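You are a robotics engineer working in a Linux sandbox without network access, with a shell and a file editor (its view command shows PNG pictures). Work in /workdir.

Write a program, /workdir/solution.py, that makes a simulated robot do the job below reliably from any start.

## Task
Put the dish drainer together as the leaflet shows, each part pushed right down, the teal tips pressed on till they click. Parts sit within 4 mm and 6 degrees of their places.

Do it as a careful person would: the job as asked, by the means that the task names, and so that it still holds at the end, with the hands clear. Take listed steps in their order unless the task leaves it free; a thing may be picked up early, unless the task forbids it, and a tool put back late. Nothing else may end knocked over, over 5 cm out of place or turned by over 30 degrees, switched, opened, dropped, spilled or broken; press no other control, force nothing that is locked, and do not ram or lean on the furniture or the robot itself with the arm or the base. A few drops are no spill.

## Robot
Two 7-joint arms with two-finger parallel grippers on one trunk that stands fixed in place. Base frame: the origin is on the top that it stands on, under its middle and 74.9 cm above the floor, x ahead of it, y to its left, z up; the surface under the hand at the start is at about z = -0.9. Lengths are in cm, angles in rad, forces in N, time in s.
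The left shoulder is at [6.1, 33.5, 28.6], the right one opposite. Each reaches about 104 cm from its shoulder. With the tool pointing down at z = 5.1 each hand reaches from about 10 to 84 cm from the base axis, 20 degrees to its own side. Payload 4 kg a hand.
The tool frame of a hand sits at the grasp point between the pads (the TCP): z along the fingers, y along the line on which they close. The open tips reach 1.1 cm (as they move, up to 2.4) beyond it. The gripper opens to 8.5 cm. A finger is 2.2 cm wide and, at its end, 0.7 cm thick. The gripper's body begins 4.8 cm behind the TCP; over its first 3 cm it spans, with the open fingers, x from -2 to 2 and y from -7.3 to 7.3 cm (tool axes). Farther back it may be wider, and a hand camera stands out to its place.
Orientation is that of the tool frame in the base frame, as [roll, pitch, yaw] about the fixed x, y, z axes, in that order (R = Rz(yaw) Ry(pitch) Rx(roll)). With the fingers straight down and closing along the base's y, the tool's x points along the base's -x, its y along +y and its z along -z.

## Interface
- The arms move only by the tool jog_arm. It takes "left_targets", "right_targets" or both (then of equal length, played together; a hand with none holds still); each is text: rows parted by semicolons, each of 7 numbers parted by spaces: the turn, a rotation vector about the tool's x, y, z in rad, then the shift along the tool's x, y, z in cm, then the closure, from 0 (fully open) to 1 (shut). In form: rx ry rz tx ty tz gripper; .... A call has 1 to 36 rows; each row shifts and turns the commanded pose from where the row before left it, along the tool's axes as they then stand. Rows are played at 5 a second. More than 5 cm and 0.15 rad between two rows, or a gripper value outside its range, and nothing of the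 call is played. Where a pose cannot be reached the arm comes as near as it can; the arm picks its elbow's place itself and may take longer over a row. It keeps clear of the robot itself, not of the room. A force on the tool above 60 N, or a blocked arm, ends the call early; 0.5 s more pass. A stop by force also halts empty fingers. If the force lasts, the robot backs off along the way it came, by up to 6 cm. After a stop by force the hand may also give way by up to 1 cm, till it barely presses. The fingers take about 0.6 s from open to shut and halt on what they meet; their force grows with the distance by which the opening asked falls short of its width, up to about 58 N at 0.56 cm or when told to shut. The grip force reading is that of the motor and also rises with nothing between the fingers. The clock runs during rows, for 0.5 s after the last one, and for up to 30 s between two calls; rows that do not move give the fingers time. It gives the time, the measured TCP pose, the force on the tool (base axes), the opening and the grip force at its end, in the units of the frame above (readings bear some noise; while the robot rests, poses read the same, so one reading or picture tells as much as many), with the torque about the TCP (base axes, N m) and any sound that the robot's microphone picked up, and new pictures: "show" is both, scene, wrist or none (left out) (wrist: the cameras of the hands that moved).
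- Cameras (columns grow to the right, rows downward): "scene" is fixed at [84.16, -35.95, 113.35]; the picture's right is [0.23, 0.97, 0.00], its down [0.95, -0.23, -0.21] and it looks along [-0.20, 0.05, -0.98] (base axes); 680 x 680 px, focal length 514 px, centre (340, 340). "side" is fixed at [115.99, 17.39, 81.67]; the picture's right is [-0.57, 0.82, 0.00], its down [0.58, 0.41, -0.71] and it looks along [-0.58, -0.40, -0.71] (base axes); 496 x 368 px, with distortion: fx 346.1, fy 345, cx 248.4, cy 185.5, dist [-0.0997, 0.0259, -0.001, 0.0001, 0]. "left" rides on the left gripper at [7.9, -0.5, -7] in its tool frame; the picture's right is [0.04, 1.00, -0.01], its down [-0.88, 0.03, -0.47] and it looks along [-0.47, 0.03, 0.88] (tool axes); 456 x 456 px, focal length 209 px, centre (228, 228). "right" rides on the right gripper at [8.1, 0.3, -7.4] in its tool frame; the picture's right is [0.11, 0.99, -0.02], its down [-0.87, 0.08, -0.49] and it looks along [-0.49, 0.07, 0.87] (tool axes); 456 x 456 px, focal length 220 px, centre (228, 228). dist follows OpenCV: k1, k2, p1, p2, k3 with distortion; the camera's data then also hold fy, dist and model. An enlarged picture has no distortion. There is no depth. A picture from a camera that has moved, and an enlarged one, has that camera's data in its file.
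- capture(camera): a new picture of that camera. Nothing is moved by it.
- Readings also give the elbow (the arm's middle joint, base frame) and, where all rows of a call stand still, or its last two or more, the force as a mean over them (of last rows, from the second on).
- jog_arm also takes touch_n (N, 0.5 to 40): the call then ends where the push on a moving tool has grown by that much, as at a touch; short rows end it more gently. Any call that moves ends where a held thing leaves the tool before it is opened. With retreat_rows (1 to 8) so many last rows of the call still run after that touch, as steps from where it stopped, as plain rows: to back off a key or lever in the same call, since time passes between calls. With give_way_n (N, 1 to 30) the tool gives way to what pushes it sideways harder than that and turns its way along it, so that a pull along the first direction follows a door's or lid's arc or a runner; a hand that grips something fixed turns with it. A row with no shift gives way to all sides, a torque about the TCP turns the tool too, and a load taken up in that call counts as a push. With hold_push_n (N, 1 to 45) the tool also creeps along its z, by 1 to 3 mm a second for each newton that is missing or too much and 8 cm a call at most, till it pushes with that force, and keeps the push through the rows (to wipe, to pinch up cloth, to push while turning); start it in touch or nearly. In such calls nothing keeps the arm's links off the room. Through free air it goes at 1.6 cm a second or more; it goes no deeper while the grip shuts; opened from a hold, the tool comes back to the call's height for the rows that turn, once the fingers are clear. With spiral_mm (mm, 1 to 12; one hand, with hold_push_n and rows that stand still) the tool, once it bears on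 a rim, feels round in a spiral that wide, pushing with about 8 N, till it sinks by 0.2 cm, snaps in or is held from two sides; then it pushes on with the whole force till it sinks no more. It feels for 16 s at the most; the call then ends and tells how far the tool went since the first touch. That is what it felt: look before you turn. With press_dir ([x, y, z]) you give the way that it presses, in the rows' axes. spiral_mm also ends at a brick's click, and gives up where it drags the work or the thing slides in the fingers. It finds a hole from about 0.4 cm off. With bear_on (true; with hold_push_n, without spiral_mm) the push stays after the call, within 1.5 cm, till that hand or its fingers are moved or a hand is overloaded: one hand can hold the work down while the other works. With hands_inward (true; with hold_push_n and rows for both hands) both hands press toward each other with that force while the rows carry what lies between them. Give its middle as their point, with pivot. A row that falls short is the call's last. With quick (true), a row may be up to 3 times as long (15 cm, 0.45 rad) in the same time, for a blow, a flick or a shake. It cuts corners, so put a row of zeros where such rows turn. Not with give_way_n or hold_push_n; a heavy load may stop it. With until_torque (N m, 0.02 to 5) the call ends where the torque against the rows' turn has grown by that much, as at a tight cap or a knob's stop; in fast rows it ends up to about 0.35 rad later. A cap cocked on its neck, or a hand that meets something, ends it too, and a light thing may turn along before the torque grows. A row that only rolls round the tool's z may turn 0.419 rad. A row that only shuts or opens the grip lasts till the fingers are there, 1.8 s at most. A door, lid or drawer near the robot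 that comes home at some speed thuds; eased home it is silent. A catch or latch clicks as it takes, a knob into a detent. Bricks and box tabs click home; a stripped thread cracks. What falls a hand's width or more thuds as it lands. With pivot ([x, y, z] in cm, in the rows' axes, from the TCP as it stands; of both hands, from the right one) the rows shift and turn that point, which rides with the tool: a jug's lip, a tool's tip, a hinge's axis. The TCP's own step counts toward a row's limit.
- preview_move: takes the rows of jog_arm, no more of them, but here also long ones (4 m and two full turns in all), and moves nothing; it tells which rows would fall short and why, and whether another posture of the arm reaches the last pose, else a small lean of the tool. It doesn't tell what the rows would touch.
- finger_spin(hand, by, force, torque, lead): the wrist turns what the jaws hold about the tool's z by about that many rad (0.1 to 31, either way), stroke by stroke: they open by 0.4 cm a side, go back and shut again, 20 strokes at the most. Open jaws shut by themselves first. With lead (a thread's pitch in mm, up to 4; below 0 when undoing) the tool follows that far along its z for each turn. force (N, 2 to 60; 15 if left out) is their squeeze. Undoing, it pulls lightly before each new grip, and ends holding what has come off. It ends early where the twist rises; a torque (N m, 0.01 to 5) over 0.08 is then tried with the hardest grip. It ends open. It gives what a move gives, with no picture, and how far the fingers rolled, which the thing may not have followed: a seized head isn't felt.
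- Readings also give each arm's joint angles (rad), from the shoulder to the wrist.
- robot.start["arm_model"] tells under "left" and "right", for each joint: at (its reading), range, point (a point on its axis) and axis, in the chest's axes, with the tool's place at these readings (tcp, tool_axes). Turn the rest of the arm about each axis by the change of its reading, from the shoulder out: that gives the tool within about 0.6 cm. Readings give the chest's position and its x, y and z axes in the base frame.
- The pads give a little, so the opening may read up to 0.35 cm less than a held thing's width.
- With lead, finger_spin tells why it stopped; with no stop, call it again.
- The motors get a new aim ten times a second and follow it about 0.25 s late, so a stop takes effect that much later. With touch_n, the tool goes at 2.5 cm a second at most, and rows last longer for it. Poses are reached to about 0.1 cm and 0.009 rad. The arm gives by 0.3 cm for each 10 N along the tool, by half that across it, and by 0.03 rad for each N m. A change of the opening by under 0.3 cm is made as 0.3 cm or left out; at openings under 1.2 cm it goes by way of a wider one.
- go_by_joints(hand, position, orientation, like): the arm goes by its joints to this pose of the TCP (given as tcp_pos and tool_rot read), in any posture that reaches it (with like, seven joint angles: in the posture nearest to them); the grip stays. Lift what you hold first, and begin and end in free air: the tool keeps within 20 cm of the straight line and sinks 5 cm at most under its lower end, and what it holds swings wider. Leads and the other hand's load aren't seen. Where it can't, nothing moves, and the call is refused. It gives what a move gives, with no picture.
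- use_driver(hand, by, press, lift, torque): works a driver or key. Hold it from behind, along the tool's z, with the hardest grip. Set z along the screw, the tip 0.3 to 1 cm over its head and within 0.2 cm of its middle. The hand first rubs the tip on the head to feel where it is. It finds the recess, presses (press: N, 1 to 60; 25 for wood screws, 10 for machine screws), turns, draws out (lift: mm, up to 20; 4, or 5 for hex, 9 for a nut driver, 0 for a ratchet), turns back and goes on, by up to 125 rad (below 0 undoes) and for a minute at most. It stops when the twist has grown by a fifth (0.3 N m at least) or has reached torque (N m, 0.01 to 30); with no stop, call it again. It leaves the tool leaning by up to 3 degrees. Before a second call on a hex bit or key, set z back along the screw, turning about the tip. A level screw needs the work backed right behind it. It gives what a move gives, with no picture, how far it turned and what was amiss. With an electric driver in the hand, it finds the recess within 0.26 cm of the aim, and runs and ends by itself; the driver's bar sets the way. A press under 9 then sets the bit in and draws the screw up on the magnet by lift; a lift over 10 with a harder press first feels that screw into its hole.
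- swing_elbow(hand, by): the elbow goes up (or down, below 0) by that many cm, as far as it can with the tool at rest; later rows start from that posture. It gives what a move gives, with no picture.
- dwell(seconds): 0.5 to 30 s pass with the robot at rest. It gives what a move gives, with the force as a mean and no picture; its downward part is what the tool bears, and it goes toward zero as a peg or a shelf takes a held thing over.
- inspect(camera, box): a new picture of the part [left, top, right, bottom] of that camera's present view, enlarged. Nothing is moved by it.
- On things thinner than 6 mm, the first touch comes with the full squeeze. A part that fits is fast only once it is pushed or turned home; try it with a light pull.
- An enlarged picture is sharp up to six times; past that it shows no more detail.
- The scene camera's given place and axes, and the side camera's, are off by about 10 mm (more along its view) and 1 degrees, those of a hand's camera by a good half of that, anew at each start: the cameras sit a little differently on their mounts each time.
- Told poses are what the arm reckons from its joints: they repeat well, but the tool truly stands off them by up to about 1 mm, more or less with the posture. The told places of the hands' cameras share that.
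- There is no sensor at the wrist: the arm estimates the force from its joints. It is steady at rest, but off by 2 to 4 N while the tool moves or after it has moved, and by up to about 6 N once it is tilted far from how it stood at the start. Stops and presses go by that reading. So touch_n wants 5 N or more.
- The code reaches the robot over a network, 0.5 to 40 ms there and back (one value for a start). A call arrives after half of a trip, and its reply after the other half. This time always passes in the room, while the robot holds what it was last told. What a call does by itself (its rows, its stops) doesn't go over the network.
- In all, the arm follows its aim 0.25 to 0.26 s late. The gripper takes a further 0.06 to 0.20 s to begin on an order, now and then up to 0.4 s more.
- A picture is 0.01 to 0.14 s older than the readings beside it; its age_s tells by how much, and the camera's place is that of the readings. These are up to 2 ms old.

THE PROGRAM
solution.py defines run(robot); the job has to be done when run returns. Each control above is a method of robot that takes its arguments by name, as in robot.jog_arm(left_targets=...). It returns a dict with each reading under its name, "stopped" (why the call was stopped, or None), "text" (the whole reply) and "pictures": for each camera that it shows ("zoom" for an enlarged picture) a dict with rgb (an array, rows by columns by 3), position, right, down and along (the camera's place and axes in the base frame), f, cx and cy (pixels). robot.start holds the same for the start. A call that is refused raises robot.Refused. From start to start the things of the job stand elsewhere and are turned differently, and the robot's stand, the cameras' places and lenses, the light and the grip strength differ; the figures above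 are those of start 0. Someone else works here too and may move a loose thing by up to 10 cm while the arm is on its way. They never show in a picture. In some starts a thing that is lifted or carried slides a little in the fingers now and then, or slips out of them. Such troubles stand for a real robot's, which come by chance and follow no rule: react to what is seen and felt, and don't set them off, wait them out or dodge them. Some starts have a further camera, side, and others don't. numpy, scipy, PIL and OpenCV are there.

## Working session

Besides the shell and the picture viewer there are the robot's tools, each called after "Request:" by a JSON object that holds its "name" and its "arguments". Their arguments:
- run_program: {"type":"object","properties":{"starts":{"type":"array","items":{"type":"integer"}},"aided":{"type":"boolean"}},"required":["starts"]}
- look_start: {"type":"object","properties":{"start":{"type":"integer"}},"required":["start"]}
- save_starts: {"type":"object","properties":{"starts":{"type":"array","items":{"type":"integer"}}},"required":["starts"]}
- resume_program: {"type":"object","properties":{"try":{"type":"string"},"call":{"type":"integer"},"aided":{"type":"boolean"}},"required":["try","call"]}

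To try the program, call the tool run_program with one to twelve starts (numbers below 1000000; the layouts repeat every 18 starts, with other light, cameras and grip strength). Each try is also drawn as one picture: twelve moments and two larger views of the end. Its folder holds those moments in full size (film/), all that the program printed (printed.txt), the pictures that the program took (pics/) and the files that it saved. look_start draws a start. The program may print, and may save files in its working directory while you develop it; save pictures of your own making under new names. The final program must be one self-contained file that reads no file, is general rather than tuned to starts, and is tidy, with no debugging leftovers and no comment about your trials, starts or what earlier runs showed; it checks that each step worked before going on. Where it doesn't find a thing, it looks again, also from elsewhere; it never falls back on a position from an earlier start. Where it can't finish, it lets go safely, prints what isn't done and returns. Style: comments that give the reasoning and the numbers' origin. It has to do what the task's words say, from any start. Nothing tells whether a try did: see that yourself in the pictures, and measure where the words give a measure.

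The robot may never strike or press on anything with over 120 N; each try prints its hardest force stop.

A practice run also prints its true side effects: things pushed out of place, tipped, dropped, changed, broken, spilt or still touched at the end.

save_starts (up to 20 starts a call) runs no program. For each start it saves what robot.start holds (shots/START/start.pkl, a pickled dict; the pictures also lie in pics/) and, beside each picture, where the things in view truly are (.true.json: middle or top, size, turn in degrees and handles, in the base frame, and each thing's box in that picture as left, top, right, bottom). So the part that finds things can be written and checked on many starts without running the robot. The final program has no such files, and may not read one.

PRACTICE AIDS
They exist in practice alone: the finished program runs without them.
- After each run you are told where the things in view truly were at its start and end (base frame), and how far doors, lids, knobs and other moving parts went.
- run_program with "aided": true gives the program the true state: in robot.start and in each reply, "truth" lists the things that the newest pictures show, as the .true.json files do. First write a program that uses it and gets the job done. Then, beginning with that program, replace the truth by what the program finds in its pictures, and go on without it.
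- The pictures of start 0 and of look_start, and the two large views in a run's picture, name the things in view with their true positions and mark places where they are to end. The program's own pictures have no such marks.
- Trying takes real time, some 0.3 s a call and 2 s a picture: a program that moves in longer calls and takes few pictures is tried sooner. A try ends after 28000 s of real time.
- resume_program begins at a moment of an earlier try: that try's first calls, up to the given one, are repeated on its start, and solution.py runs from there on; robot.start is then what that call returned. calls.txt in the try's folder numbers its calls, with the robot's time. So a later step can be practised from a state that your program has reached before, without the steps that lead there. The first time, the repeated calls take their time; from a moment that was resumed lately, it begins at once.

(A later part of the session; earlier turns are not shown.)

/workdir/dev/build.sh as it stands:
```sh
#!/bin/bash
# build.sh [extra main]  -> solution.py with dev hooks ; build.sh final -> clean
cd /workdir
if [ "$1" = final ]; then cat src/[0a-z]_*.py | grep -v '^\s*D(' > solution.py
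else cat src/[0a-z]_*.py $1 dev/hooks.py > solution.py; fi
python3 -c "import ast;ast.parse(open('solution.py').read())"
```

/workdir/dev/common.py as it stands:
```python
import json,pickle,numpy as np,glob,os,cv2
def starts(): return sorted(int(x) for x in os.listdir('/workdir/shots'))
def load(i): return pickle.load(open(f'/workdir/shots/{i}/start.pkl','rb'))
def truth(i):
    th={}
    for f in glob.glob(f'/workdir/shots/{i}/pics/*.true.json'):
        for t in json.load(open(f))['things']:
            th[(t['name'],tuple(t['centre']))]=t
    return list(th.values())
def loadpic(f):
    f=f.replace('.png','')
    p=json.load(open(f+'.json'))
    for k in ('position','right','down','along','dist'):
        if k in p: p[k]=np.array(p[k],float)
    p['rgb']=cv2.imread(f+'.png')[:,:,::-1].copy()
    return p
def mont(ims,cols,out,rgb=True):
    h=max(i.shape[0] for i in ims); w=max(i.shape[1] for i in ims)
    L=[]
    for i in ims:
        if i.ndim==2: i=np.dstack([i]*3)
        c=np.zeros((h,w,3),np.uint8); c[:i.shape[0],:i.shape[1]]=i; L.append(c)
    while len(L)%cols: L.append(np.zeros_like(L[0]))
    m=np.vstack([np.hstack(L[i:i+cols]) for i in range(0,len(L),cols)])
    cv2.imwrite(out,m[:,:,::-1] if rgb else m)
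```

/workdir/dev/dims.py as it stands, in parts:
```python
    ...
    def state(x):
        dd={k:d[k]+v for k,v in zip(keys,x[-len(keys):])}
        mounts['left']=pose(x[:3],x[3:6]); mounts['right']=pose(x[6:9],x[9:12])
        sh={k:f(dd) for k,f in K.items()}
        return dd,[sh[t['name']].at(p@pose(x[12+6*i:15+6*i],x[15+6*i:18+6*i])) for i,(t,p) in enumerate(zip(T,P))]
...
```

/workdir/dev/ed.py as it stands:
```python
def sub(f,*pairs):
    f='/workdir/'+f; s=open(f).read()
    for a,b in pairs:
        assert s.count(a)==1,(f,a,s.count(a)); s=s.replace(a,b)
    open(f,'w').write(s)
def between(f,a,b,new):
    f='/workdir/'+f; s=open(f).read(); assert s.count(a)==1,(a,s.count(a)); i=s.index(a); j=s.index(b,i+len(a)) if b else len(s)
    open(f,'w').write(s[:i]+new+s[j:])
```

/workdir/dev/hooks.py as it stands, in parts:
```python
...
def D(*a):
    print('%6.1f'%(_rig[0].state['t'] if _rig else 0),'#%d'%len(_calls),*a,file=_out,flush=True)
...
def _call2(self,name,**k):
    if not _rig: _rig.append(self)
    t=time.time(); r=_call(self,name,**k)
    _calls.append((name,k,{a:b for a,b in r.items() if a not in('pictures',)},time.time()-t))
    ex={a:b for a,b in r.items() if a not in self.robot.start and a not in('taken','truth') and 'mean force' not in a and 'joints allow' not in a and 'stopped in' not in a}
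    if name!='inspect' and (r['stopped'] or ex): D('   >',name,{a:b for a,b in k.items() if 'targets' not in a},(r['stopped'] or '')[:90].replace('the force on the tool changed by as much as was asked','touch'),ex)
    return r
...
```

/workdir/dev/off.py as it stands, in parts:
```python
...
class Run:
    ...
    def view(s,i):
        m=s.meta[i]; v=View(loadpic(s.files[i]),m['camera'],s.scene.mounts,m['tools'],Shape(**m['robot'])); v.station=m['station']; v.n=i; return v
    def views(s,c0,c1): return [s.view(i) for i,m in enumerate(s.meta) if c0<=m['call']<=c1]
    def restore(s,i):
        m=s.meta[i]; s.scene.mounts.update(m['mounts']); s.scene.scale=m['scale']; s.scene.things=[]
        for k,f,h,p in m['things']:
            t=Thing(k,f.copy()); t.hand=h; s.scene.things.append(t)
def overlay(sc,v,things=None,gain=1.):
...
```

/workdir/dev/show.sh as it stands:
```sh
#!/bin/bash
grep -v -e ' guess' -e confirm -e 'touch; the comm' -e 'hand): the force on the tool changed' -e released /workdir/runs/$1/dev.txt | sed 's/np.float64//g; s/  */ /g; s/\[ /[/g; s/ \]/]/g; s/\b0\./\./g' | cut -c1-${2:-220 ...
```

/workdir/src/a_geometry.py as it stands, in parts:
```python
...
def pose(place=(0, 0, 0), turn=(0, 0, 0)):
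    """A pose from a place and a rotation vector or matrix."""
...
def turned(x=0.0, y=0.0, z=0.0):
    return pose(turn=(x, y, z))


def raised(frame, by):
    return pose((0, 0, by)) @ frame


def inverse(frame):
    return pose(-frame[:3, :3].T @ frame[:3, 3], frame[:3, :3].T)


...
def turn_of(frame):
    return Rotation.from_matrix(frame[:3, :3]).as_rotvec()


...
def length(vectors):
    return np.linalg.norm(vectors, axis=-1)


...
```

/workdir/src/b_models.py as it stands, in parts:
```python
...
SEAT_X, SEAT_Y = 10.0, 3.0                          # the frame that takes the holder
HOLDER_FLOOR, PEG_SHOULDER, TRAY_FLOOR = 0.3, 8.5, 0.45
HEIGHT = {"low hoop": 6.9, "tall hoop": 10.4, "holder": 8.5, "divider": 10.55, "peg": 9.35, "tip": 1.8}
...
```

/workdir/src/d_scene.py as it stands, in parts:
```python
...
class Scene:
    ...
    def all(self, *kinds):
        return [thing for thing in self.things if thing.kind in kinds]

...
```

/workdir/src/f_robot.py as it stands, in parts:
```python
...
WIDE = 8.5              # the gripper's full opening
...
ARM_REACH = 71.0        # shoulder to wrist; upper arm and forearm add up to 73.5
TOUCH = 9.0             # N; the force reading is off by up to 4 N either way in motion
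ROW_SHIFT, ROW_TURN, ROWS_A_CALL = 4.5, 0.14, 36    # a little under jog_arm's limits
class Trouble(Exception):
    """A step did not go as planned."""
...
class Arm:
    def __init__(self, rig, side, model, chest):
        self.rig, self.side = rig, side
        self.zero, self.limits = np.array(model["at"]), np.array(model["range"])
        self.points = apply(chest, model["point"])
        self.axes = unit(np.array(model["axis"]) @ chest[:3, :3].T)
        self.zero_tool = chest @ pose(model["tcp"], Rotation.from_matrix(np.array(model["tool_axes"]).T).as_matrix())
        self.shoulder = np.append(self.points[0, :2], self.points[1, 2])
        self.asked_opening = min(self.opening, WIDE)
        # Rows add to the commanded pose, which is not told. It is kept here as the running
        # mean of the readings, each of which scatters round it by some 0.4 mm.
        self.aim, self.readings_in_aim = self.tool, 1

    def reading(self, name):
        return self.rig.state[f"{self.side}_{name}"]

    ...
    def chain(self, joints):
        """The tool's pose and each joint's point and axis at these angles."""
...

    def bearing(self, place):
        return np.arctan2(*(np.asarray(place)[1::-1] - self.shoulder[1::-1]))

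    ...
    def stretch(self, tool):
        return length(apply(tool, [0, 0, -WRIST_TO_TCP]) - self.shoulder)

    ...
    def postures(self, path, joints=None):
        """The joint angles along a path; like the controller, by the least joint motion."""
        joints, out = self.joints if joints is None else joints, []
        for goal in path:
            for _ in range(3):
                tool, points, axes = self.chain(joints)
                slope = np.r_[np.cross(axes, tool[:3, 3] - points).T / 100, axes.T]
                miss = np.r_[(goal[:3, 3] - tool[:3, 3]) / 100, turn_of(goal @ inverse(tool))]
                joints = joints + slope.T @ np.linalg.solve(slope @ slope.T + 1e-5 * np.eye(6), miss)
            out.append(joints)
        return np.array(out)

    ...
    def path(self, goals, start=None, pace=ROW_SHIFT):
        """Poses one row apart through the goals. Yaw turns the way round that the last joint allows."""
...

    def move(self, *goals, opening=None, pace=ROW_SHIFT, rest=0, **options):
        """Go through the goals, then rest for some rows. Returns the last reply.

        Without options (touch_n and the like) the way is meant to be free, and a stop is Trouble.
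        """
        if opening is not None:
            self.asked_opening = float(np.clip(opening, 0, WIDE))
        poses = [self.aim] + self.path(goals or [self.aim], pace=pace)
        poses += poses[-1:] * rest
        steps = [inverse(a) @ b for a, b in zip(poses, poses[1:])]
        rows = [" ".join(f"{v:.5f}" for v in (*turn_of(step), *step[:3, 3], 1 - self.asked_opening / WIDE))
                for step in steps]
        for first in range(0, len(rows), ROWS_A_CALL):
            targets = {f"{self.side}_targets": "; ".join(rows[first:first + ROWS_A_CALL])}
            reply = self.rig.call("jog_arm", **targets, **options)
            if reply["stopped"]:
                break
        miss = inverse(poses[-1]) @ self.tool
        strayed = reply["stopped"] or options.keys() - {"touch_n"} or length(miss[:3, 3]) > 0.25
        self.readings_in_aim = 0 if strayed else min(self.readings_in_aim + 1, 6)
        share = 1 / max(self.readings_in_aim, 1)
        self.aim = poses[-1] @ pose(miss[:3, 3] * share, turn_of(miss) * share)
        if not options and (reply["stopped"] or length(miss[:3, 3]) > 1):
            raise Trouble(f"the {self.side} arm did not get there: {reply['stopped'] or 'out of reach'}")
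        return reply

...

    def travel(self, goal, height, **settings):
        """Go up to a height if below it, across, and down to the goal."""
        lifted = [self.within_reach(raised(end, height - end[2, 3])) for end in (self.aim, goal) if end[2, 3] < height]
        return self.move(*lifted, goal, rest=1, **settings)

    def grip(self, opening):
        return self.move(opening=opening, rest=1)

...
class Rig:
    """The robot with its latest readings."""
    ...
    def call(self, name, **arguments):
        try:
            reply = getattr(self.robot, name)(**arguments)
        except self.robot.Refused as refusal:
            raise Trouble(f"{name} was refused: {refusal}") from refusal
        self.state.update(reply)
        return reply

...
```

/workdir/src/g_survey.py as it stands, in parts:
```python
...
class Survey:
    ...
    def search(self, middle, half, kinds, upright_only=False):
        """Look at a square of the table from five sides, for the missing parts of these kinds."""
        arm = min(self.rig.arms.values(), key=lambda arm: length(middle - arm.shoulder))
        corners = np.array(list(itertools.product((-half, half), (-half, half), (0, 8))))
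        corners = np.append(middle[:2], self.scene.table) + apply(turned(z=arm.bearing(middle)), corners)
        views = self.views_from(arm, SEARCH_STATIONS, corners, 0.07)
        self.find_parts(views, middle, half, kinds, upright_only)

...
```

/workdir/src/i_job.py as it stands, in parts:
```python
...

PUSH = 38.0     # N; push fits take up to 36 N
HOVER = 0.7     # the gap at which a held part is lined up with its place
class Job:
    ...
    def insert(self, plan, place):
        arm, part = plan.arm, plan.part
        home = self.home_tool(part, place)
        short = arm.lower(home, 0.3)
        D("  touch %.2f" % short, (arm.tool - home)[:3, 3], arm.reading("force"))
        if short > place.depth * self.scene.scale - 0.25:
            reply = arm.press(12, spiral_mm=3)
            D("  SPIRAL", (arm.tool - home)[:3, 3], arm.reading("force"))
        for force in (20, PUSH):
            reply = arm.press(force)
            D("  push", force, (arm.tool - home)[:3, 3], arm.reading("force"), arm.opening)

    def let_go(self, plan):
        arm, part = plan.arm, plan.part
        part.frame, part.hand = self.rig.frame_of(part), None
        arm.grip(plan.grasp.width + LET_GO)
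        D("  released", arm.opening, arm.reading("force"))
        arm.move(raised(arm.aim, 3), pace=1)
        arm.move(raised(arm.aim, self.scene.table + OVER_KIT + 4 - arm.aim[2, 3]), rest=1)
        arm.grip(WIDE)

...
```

```bash
cd /workdir/dev && python3 - <<'EOF'
from ed import *
between('src/f_robot.py','    def move(self, *goals','    def travel(self','''    def play(self, poses, **options):
        """Command the poses, one a row. Returns why that was stopped, or None."""
        steps = [inverse(a) @ b for a, b in zip([self.aim] + poses, poses)]
        rows = [" ".join(f"{v:.5f}" for v in (*turn_of(step), *step[:3, 3], 1 - self.asked_opening / WIDE))
                for step in steps]
        self.aim = poses[-1]
        for first in range(0, len(rows), ROWS_A_CALL):
            targets = {f"{self.side}_targets": "; ".join(rows[first:first + ROWS_A_CALL])}
            stopped = self.rig.call("jog_arm", **targets, **options)["stopped"]
            if stopped:
                self.aim, self.readings_in_aim = self.tool, 0
                return stopped
        return None

    def move(self, *goals, opening=None, pace=ROW_SHIFT, rest=0):
        """Go through free air by the goals, then rest for some rows."""
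        if opening is not None:
            self.asked_opening = float(np.clip(opening, 0, WIDE))
        poses = self.path(goals or [self.aim], pace=pace)
        stopped = self.play(poses + poses[-1:] * rest)
        miss = inverse(self.aim) @ self.tool
        self.readings_in_aim = 1 if length(miss[:3, 3]) > 0.25 else min(self.readings_in_aim + 1, 6)
        self.aim = self.aim @ pose(miss[:3, 3] / self.readings_in_aim, turn_of(miss) / self.readings_in_aim)
        self.idle_force = self.reading("force")[2]
        if stopped or length(miss[:3, 3]) > 1.5:
            raise Trouble(f"the {self.side} arm did not get there: {stopped or 'out of reach'}")

    def lower(self, goal, pace=0.5):
        """Go straight down to a goal or to a touch. Returns by how much the tool stays short.

        Friction in the joints can pass for a touch, so only a second stop at the same height counts.
        """
        short = np.inf
        while self.play(self.path([goal], pace=pace), touch_n=TOUCH):
            before, short = short, self.tool[2, 3] - goal[2, 3]
            self.aim = raised(goal, short)  # a stop leaves the commanded pose on its line
            if short > before - 0.15 or short < 0.1:
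                return min(short, before)
        return self.tool[2, 3] - goal[2, 3]

    def bear(self, force):
        """Bring the downward push to a force.

        The joints give like springs, so aiming straight below the tool would also shove the
        work sideways by a third of the push. The aim is moved by just what they will give.
        """
        for _ in range(5):
            missing = force - (self.reading("force")[2] - self.idle_force)
            if abs(missing) < 4 or missing > 0 and not force:
                break
            slope = self.slope(self.joints)[1]
            shift, turn = (slope @ (slope[2] * -missing / JOINT_STIFFNESS)).reshape(2, 3)
            goal = pose(self.aim[:3, 3] + 100 * shift, (turned(*turn) @ self.aim)[:3, :3])
            if self.play(self.path([goal], pace=0.4)):
                break
        self.readings_in_aim = 0

''')
sub('src/f_robot.py',('''        return self.move(*lifted, goal, rest=1, **settings)''','''        self.move(*lifted, goal, rest=1, **settings)'''),
('''        return self.move(opening=opening, rest=1)''','''        self.asked_opening = float(np.clip(opening, 0, WIDE))
        self.play([self.aim] * 2)'''),
('''                tool, points, axes = self.chain(joints)
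                slope = np.r_[np.cross(axes, tool[:3, 3] - points).T / 100, axes.T]
''','''                tool, slope = self.slope(joints)
'''),
('''    def bearing(self, place):''','''    def slope(self, joints):
        """The tool's pose, and how it shifts (m) and turns for each radian of each joint."""
        tool, points, axes = self.chain(joints)
        return tool, np.r_[np.cross(axes, tool[:3, 3] - points).T / 100, axes.T]

    def bearing(self, place):'''),
('''        self.asked_opening = min(self.opening, WIDE)
''','''        self.asked_opening, self.idle_force = min(self.opening, WIDE), 0.0
'''),
('''TOUCH = 9.0 ''','''JOINT_STIFFNESS = np.array([560.0] * 4 + [160.0] * 3)   # N m / rad, from how the tool gives under a push
TOUCH = 9.0 '''))
sub('src/b_models.py',("0.3, 8.5, 0.45","0.3, 8.5, 0.5"))
between('src/i_job.py','''        if short > place.depth''','    def let_go','''        for dx, dy in [(0, .12), (0, -.12), (.15, 0), (-.15, 0), (0, .24), (0, -.24)]:
            if short > place.depth * self.scene.scale - 0.25:
                arm.move(raised(home, short + 0.4), raised(home @ pose((dx, dy, 0)), short + 0.4))
                short = arm.lower(home @ pose((dx, dy, 0)), 0.3)
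                D("  RETRY %.2f" % short, (arm.tool - home)[:3, 3], arm.reading("force"))
        for force in (20, PUSH, 0):
            arm.bear(force)
            D("  push", force, (arm.tool - home)[:3, 3], arm.reading("force"), arm.opening)

''')
sub('src/i_job.py',("PUSH = 38.0","PUSH = 42.0"))
EOF
cd .. && dev/build.sh
```

```text
(no output)
```

Request:
{"name": "run_program", "arguments": {"starts": [10,1]}}

```text
start 10: the program ran to its end; ended at 846 s after 676 calls; force stops 0; side effects: dr peg2 on the floor; picture: runs/010_start10/film.png
truly, at the start (base frame, cm): drainer base middle [49.2, -2.9, 1.2], turned 88.0 degrees; tall black hoop middle [53.6, -42.0, 5.5], turned -97.0 degrees; tall black hoop middle [65.6, -37.7, 5.5], turned -123.0 degrees; tall black hoop middle [53.6, -34.6, 5.5], turned -66.0 degrees; low teal hoop middle [63.1, -31.2, 3.7], turned 92.0 degrees; low teal hoop middle [61.8, -27.2, 3.7], turned 102.0 degrees; low teal hoop middle [52.7, -28.4, 3.7], turned -59.0 degrees; black peg middle [68.1, 21.8, 5.0], turned 20.0 degrees; black peg middle [59.4, 21.5, 5.0], turned 163.0 degrees; black peg middle [56.5, 20.4, 5.0], turned -88.0 degrees; black peg middle [51.3, 20.7, 5.0], turned 129.0 degrees; cutlery holder middle [56.3, 32.9, 4.5], turned 114.0 degrees; black divider middle [67.3, 32.8, 5.6], turned 87.0 degrees; teal tip middle [67.0, 27.6, 1.0], turned 149.0 degrees; teal tip middle [62.8, 24.6, 1.0], turned 19.0 degrees; teal tip middle [55.8, 26.0, 1.0], turned 82.0 degrees
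truly, at the end (base frame, cm): drainer base middle [48.0, -2.6, 1.2], turned 86.0 degrees; tall black hoop middle [44.4, -9.9, 6.5], turned -94.0 degrees; tall black hoop middle [44.1, -15.7, 6.5], turned -93.0 degrees; tall black hoop middle [44.2, -12.8, 6.5], turned -93.0 degrees; low teal hoop middle [44.6, -7.0, 4.7], turned 87.0 degrees; low teal hoop middle [44.8, -4.3, 4.7], turned 86.0 degrees; low teal hoop middle [45.0, -1.4, 4.7], turned -94.0 degrees; black peg middle [53.9, 7.0, 2.5], turned 11.0 degrees; black peg middle [52.6, -5.0, 2.1], turned -129.0 degrees; black peg middle [82.5, 2.3, -73.2], turned -128.0 degrees; black peg middle [53.9, -15.6, 5.9], turned 95.0 degrees; cutlery holder middle [45.5, 7.9, 5.4], turned 86.0 degrees; black divider middle [45.4, 7.9, 14.6], turned -95.0 degrees; teal tip middle [51.9, -0.9, 1.9], turned 170.0 degrees; teal tip middle [58.9, 33.0, 1.0], turned 16.0 degrees; teal tip middle [51.6, -8.7, 1.9], turned 127.0 degrees

start 1: the program crashed; ended at 765 s after 619 calls; force stops 0; side effects: dr tip0 is still touched; picture: runs/010_start1/film.png
truly, at the start (base frame, cm): drainer base middle [49.9, -9.2, 0.7], turned 84.0 degrees; tall black hoop middle [54.6, -39.3, 4.9], turned -125.0 degrees; tall black hoop middle [65.3, -39.1, 4.9], turned 68.0 degrees; tall black hoop middle [56.3, -34.5, 4.9], turned 74.0 degrees; low teal hoop middle [68.8, -44.8, 3.1], turned -123.0 degrees; low teal hoop middle [57.5, -46.2, 3.1], turned -112.0 degrees; low teal hoop middle [65.9, -33.7, 3.1], turned -96.0 degrees; black peg middle [62.2, 26.1, 4.3], turned 38.0 degrees; black peg middle [59.1, 24.2, 4.3], turned 67.0 degrees; black peg middle [55.7, 21.4, 4.3], turned 22.0 degrees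; black peg middle [51.6, 18.9, 4.3], turned -37.0 degrees; cutlery holder middle [48.4, 30.1, 3.9], turned -58.0 degrees; black divider middle [56.9, 34.9, 4.9], turned 124.0 degrees; teal tip middle [60.3, 30.9, 0.5], turned -141.0 degrees; teal tip middle [56.2, 27.2, 0.5], turned -85.0 degrees; teal tip middle [53.7, 25.2, 0.5], turned 19.0 degrees
truly, at the end (base frame, cm): drainer base middle [49.8, -9.1, 0.7], turned 84.0 degrees; tall black hoop middle [45.5, -21.6, 5.8], turned -95.0 degrees; tall black hoop middle [45.8, -18.8, 5.8], turned 84.0 degrees; tall black hoop middle [46.0, -16.0, 5.8], turned 84.0 degrees; low teal hoop middle [46.6, -10.4, 4.0], turned -95.0 degrees; low teal hoop middle [46.9, -7.7, 4.0], turned -96.0 degrees; low teal hoop middle [46.3, -13.2, 4.0], turned -96.0 degrees; black peg middle [56.1, -10.5, 5.2], turned 7.0 degrees; black peg middle [56.7, -5.2, 5.2], turned 29.0 degrees; black peg middle [55.6, -16.2, 5.2], turned -10.0 degrees; black peg middle [55.2, -21.7, 5.2], turned -69.0 degrees; cutlery holder middle [47.7, 1.1, 4.8], turned -96.0 degrees; black divider middle [45.2, 27.2, 0.5], turned 117.0 degrees; teal tip middle [60.6, 31.7, 0.6], turned -139.0 degrees; teal tip middle [56.0, -16.1, 10.8], turned -152.0 degrees; teal tip middle [56.0, -10.3, 9.9], turned 1.0 degrees
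Traceback (most recent call last):
  File "solution.py", line 1508, in run
    try: _run(robot)
         ~~~~^^^^^^^
  File "solution.py", line 1478, in run
    Job(robot).assemble()
    ~~~~~~~~~~~~~~~~~~~^^
  File "solution.py", line 1357, in assemble
    self.fit_part(place)
    ~~~~~~~~~~~~~^^^^^^^
  File "solution.py", line 1382, in fit_part
    self.take(plan)
    ~~~~~~~~~^^^^^^
  File "solution.py", line 1400, in take
    raise Trouble(f"the hand met something on its way down to the {part.kind}")
<run_path>.Trouble: the hand met something on its way down to the tip
```

```bash
cd /workdir && g(){ grep -v -e 'push 20' -e 'push 0' -e lookout -e RETRY | sed 's/ grasp.*//; s/ sway.*//'; }; dev/show.sh 010_start1 200 | awk '/PLAN 5/,/PLAN 9/; /PLAN 12/,/PLAN 15/' | g | head -70; grep -h '>' runs/010*/dev.txt | grep -v '{}$' | head -3 | cut -c1-300
```

```text
 323.9 #278 === PLAN 5 tall hoop right cost .0 at [54.54 -39.393 -.467]
 327.0 #280 pre-grasp 1.0 234 [-.089 .123 -.008] [.001 .006 -.001]
 332.4 #283 gripped .76 of .80 90.4 [-.7, -.9, -1.1] [-.078 -.059 .07]
 339.7 #289 sight base .92/540 [.099 .004 -.114] [-. -. -.]; tall hoop .97/368 [.204 .035 -.188] [-.002 .005 -.001];
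 339.7 #289 miss [-.013 -.012 3.464] tilt .003 opening .76
 343.2 #291 touch .05 [-.04 -.005 .053] [.1, .3, 5.4]
 347.6 #296 push 42.0 [-.06 -.295 -.037] [15.7, 2.9, 40.1] .76
 355.9 #305 CHECK ((.9771428571428571), 350) [.082 .047 -.063] [-.01 -.001 .004]
 355.9 #305 === PLAN 6 holder left cost .1 at [48.213 29.957 -.579]
 371.0 #310 pre-grasp 1.0 459 [.062 .106 .046] [-.001 .001 -.001]
 377.7 #313 gripped 5.6 of 5.60 90.5 [.8, -.7, .7] [.088 .088 .005]
 385.4 #319 sight base .91/406 [.041 -.007 -.173] [-. . -.004]; holder .97/605 [-.042 -.073 -.105] [.006 .001 .002];
 385.4 #319 miss [-.053 .168 3.043] tilt .005 opening 5.6
 386.9 #322 sight base .90/415 [.013 -.035 -.001] [-. . -.]; holder .90/591 [.011 -.038 -.112] [.006 .002 .002];
 386.9 #322 miss [.049 .122 1.882] tilt .006 opening 5.6
 388.4 #325 sight base .91/413 [.004 -.001 -.002] [-. . .]; holder .89/593 [.002 -.031 -.097] [.004 .002 .002];
 388.4 #325 miss [.02 .073 1.859] tilt .005 opening 5.6
 392.5 #327 touch -.01 [.085 -.013 -.011] [-.2, .1, 2.4]
 396.3 #330 push 42.0 [-.025 .107 -.061] [12.7, -9.1, 45.6] 5.6
 404.5 #338 CHECK ((.9495268138801262), 634) [-.025 .067 -.061] [.003 -. .002]
 404.5 #338 === PLAN 7 divider left cost .2 at [56.674 34.462 -.619]
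 413.5 #341 pre-grasp .66 207 [-.035 .179 -.004] [.013 -.015 -.001]
 418.4 #344 gripped .4 of .40 87.3 [-.3, -.7, 1.3] [.019 -.025 .021]
 425.0 #350 sight holder .97/523 [-.071 -.008 -.094] [.001 . .002]; base .86/260 [.057 -.08 -.021] [. -. .007]; divider .48/294 [-.496 -.4 .257] [.048 -.06 -.016];
 425.0 #350 miss [.612 .449 8.984] tilt .076 opening .4
 426.6 #353 sight holder .99/546 [-.011 -.018 .004] [-.001 -. .]; base .91/232 [. -.027 .023] [. -. .001]; divider .58/278 [-.525 -.383 .231] [.035 -.053 -.016];
 426.6 #353 miss [.101 .026 8.279] tilt .015 opening .4
 428.1 #356 sight holder .99/546 [.021 -.005 .004] [.001 -.001 -.]; base .92/250 [.013 -.005 -.005] [. -. -.]; divider .57/281 [-.5 -.441 .251] [.035 -.051 -.02];
 428.1 #356 miss [.012 -.028 8.194] tilt .005 opening .4
 431.2 #358 > jog_arm {'touch_n': 9.0} stopped in row 5 (left hand): touch; the c {}
 432.4 #359 > jog_arm {'touch_n': 9.0} stopped in row 4 (left hand): touch; the c {}
 432.4 #359 touch 7.69 [.081 -.112 7.693] [.2, .2, 1.1]
 434.8 #361 > jog_arm {'touch_n': 9.0} stopped in row 4 (left hand): touch; the c {}
 436.0 #362 > jog_arm {'touch_n': 9.0} stopped in row 4 (left hand): touch; the c {}
 438.4 #364 > jog_arm {'touch_n': 9.0} stopped in row 5 (left hand): touch; the c {}
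 439.6 #365 > jog_arm {'touch_n': 9.0} stopped in row 3 (left hand): touch; the c {}
 442.0 #367 > jog_arm {'touch_n': 9.0} stopped in row 5 (left hand): touch; the c {}
 443.2 #368 > jog_arm {'touch_n': 9.0} stopped in row 3 (left hand): touch; the c {}
 445.6 #370 > jog_arm {'touch_n': 9.0} stopped in row 5 (left hand): touch; the c {}
 446.8 #371 > jog_arm {'touch_n': 9.0} stopped in row 4 (left hand): touch; the c {}
 449.2 #373 > jog_arm {'touch_n': 9.0} stopped in row 5 (left hand): touch; the c {}
 450.4 #374 > jog_arm {'touch_n': 9.0} stopped in row 3 (left hand): touch; the c {}
 452.8 #376 > jog_arm {'touch_n': 9.0} stopped in row 5 (left hand): touch; the c {}
 454.0 #377 > jog_arm {'touch_n': 9.0} stopped in row 3 (left hand): touch; the c {}
 459.0 #382 push 42.0 [.321 .998 6.823] [5.1, 3.3, 39.9] .4
 466.1 #389 CHECK ((.4479166666666667), 96) [.099 -.091 -.715] [-.004 .015 .004]
 466.1 #389 === PLAN 8 peg left cost 1.0 at [51.398 18.775 -.494]
 480.0 #393 pre-grasp .83 140 [.252 -.214 -.001] [.002 -. -.]
 486.0 #396 gripped 1.16 of 1.20 91.7 [-.7, -.7, 1.6] [-.012 -.017 -.001]
 493.5 #402 sight base .95/856 [-.02 .039 -.024] [. . .001]; peg .93/104 [.084 .017 -.054] [.003 .001 .];
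 493.5 #402 miss [.043 -.069 3.494] tilt .005 opening 1.16
 494.8 #405 sight base .93/867 [.055 -.022 .036] [-. -. -.002]; peg .93/109 [.18 .051 -.07] [-.005 .003 -.];
 494.8 #405 miss [.023 -. 2.439] tilt .007 opening 1.16
 498.4 #407 touch .20 [-.016 -.031 .198] [-.3, -2.2, 2.9]
 503.0 #409 > jog_arm {} stopped in row 9 (left hand): the arm was blocked; the commanded pose is now the measured {'stops so far': 1}
 503.0 #409 push 42.0 [-.216 .209 .028] [.0, -2.3, .4] 1.16
 504.1 #410 > jog_arm {} {'stops so far': 1}
 505.2 #411 > jog_arm {} {'stops so far': 1}
 506.3 #412 > jog_arm {} {'stops so far': 1}
 507.8 #413 > jog_arm {} {'stops so far': 1}
 507.8 #415 CHECK ((.9794871794871794), 195) [-.046 -.086 -.012] [-.05 .035 -.001]
 507.8 #415 === PLAN 9 peg left cost .5 at [55.555 21.205 -.513]
 601.3 #493 === PLAN 12 tip left cost 1.0 at [49.351 21.688 -.594]
 604.3 #494 > jog_arm {} {'stops so far': 4}
 604.3 #495 pre-grasp 1.0 74 [.079 -.175 .002] [. -.001 -.]
 606.0 #496 > jog_arm {} {'stops so far': 4}
 611.7 #497 > jog_arm {'touch_n': 9.0} {'stops so far': 4}
 613.0 #498 > jog_arm {} {'stops so far': 4}
 613.0 #498 gripped 1.68 of 1.70 91.4 [.0, -2.4, 2.3] [.121 .005 .019]
 614.3 #499 > jog_arm {} {'stops so far': 4}
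 503.0 #409    > jog_arm {} stopped in row 9 (left hand): the arm was blocked; the commanded pose is now the measured  {'stops so far': 1}
 504.1 #410    > jog_arm {}  {'stops so far': 1}
 505.2 #411    > jog_arm {}  {'stops so far': 1}
```

```bash
cd /workdir/dev && sed -i "s/and 'stopped in' not in a}/and 'stopped in' not in a and a!='stops so far'}/" hooks.py && sed -i "s/-e 'touch; the comm'/-e 'touch; the c'/" show.sh && cat > t6.py <<'EOF'
from off import *
from scipy.optimize import nnls
class Fake:
    Refused=Exception
    def __init__(s,i): s.start=load(i)
A=[];B=[];L=[]
for n in (1,10):
    r=Run(f'010_start{n}'); rig=Rig(Fake(n),Scene())
    for name,k,rep,_ in r.calls:
        side=[s for s in rig.arms if s+'_targets' in k]
        if not side: rig.state.update(rep); continue
        arm=rig.arms[side[0]]; W=lambda: np.r_[arm.reading('force'),arm.reading('torque')]
        t0,w0,st=arm.tool,W(),rig.state['stopped']; rig.state.update(rep); w=W()-w0
        if rep['stopped'] or st or abs(w[2])<10: continue
        c=t0
        for row in k[side[0]+'_targets'].split(';'):
            row=np.array(row.split(),float); c=c@pose(row[3:6],row[:3])
        d=np.r_[(arm.tool-c)[:3,3]/100,turn_of(arm.tool@inverse(c))]; J=arm.slope(arm.joints)[1]
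        dq=np.linalg.pinv(J)@d; tq=J.T@w
        M=J*tq; V=np.array([1,1,1,.3,.3,.3]); A.append(M*V[:,None]); B.append(d*V); L.append((arm.side[0],round(arm.stretch(t0)),(d*100).round(1),w.round(1),(arm.tool-t0)[:3,3].round(2)))
for l in L[::max(1,len(L)//10)][:11]: print(*l)
A=np.concatenate(A);B=np.concatenate(B); x,_=nnls(A,B); print(1/x,((A@x-B).reshape(-1,6)*100).std(0))
G=np.array([[1,0]]*4+[[0,1]]*3); y,_=nnls(A@G,B); print(1/y,((A@G@y-B).reshape(-1,6)*100).std(0))
EOF
python3 t6.py 2>/dev/null | tail -14 | sed 's/  */ /g'; python3 -c "
from off import *
import re,collections
K=collections.Counter()
for n in (1,10):
  r=Run(f'010_start{n}')
  for i,x in enumerate(r.calls):
    for l in x[2]['text'].split('\n'):
      if re.search('sound|heard|click|thud|micro',l): print(n,i+1,l[:150])
r=Run('010_start1'); ims=[]
for c0,c1 in ((341,341),(355,356)):
  for v in r.views(c0,c1):
    r.restore(v.n); ims.append(overlay(r.scene,v,r.scene.all('divider','holder'),1.5))
r=Run('010_start10'); I=[i for i,m in enumerate(r.meta) if any(t[0]=='divider' and t[2] for t in m['things'])]
for i in [I[0]-1]+I[-2:]:
    r.restore(i); ims.append(overlay(r.scene,r.view(i),r.scene.all('divider','holder'),1.3))
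mont([cv2.resize(i,(600,600)) for i in ims],3,'/tmp/m.png')
" | head
```

```text
r 50 [ 0.6 0.3 1.1 0.7 -2. 0. ] [ 5.7 2.5 16.6 -0.1 -0. 0. ] [-0.03 -0.14 -0.02]
r 49 [-1. -0.3 -1.8 -0.8 3.2 -0.2] [ -6.8 -0.4 -29. 0.2 0.7 -0.1] [-0.03 0. 0.02]
r 45 [-1. -0.4 -1.5 -1.5 4. -0.4] [-10.5 -5.1 -22.6 0. 0.3 -0.1] [0. 0.1 0. ]
l 54 [ 0.3 -0.3 0.6 -0.5 -1.2 -0. ] [ 3. 0.9 14.3 0.4 0.9 0. ] [-0.01 -0.01 -0.03]
l 65 [ 0.5 -0.4 0.9 -1.3 -2.3 0.3] [ 3.1 -2.1 10.5 -0.6 -0.3 -0. ] [-0.03 0.04 -0.37]
r 51 [ 0.6 0.3 1.1 1. -2.1 -0.1] [ 5.1 1.6 14.1 0.1 -0.8 -0.1] [-0.04 -0.17 -0.01]
r 48 [-1.1 -0.6 -1.9 -2. 4.3 -0.4] [ -7.8 -5.7 -28.1 -0.1 0.6 0. ] [-0.05 0.09 0. ]
r 46 [-1. -0.4 -1.6 -1.9 4.2 0.2] [ -9.3 -4.4 -24.7 -0.1 0.4 -0.2] [-0.07 0.07 0.01]
l 53 [ 0.4 -0.4 1.2 -1.4 -2.1 -0.2] [ 1.8 -2.8 17.6 -0. -0.4 0. ] [-0.07 0.07 -0.03]
l 60 [-0.7 0.5 -3.3 2.6 3.9 -0.2] [ -1.3 0.5 -42.7 0.2 -0.1 0. ] [ 0.57 -0.38 0.01]
l 63 [ 0.6 -0.4 1.7 -1.8 -1.7 0.9] [-0.3 -0.4 23.9 -0.3 -0.1 0.3] [-0.05 0.08 -0.09]
[4863.1 487.081 709.062 1642.461 967.67 334.124 267.85 ] [0.107 0.096 0.249 0.133 0.155 0.087]
[ 618.484 3755.801] [0.224 0.167 0.272 0.164 0.16 0.103]
1 532 heard: snap
1 606 heard: snap
10 490 heard: thud
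```

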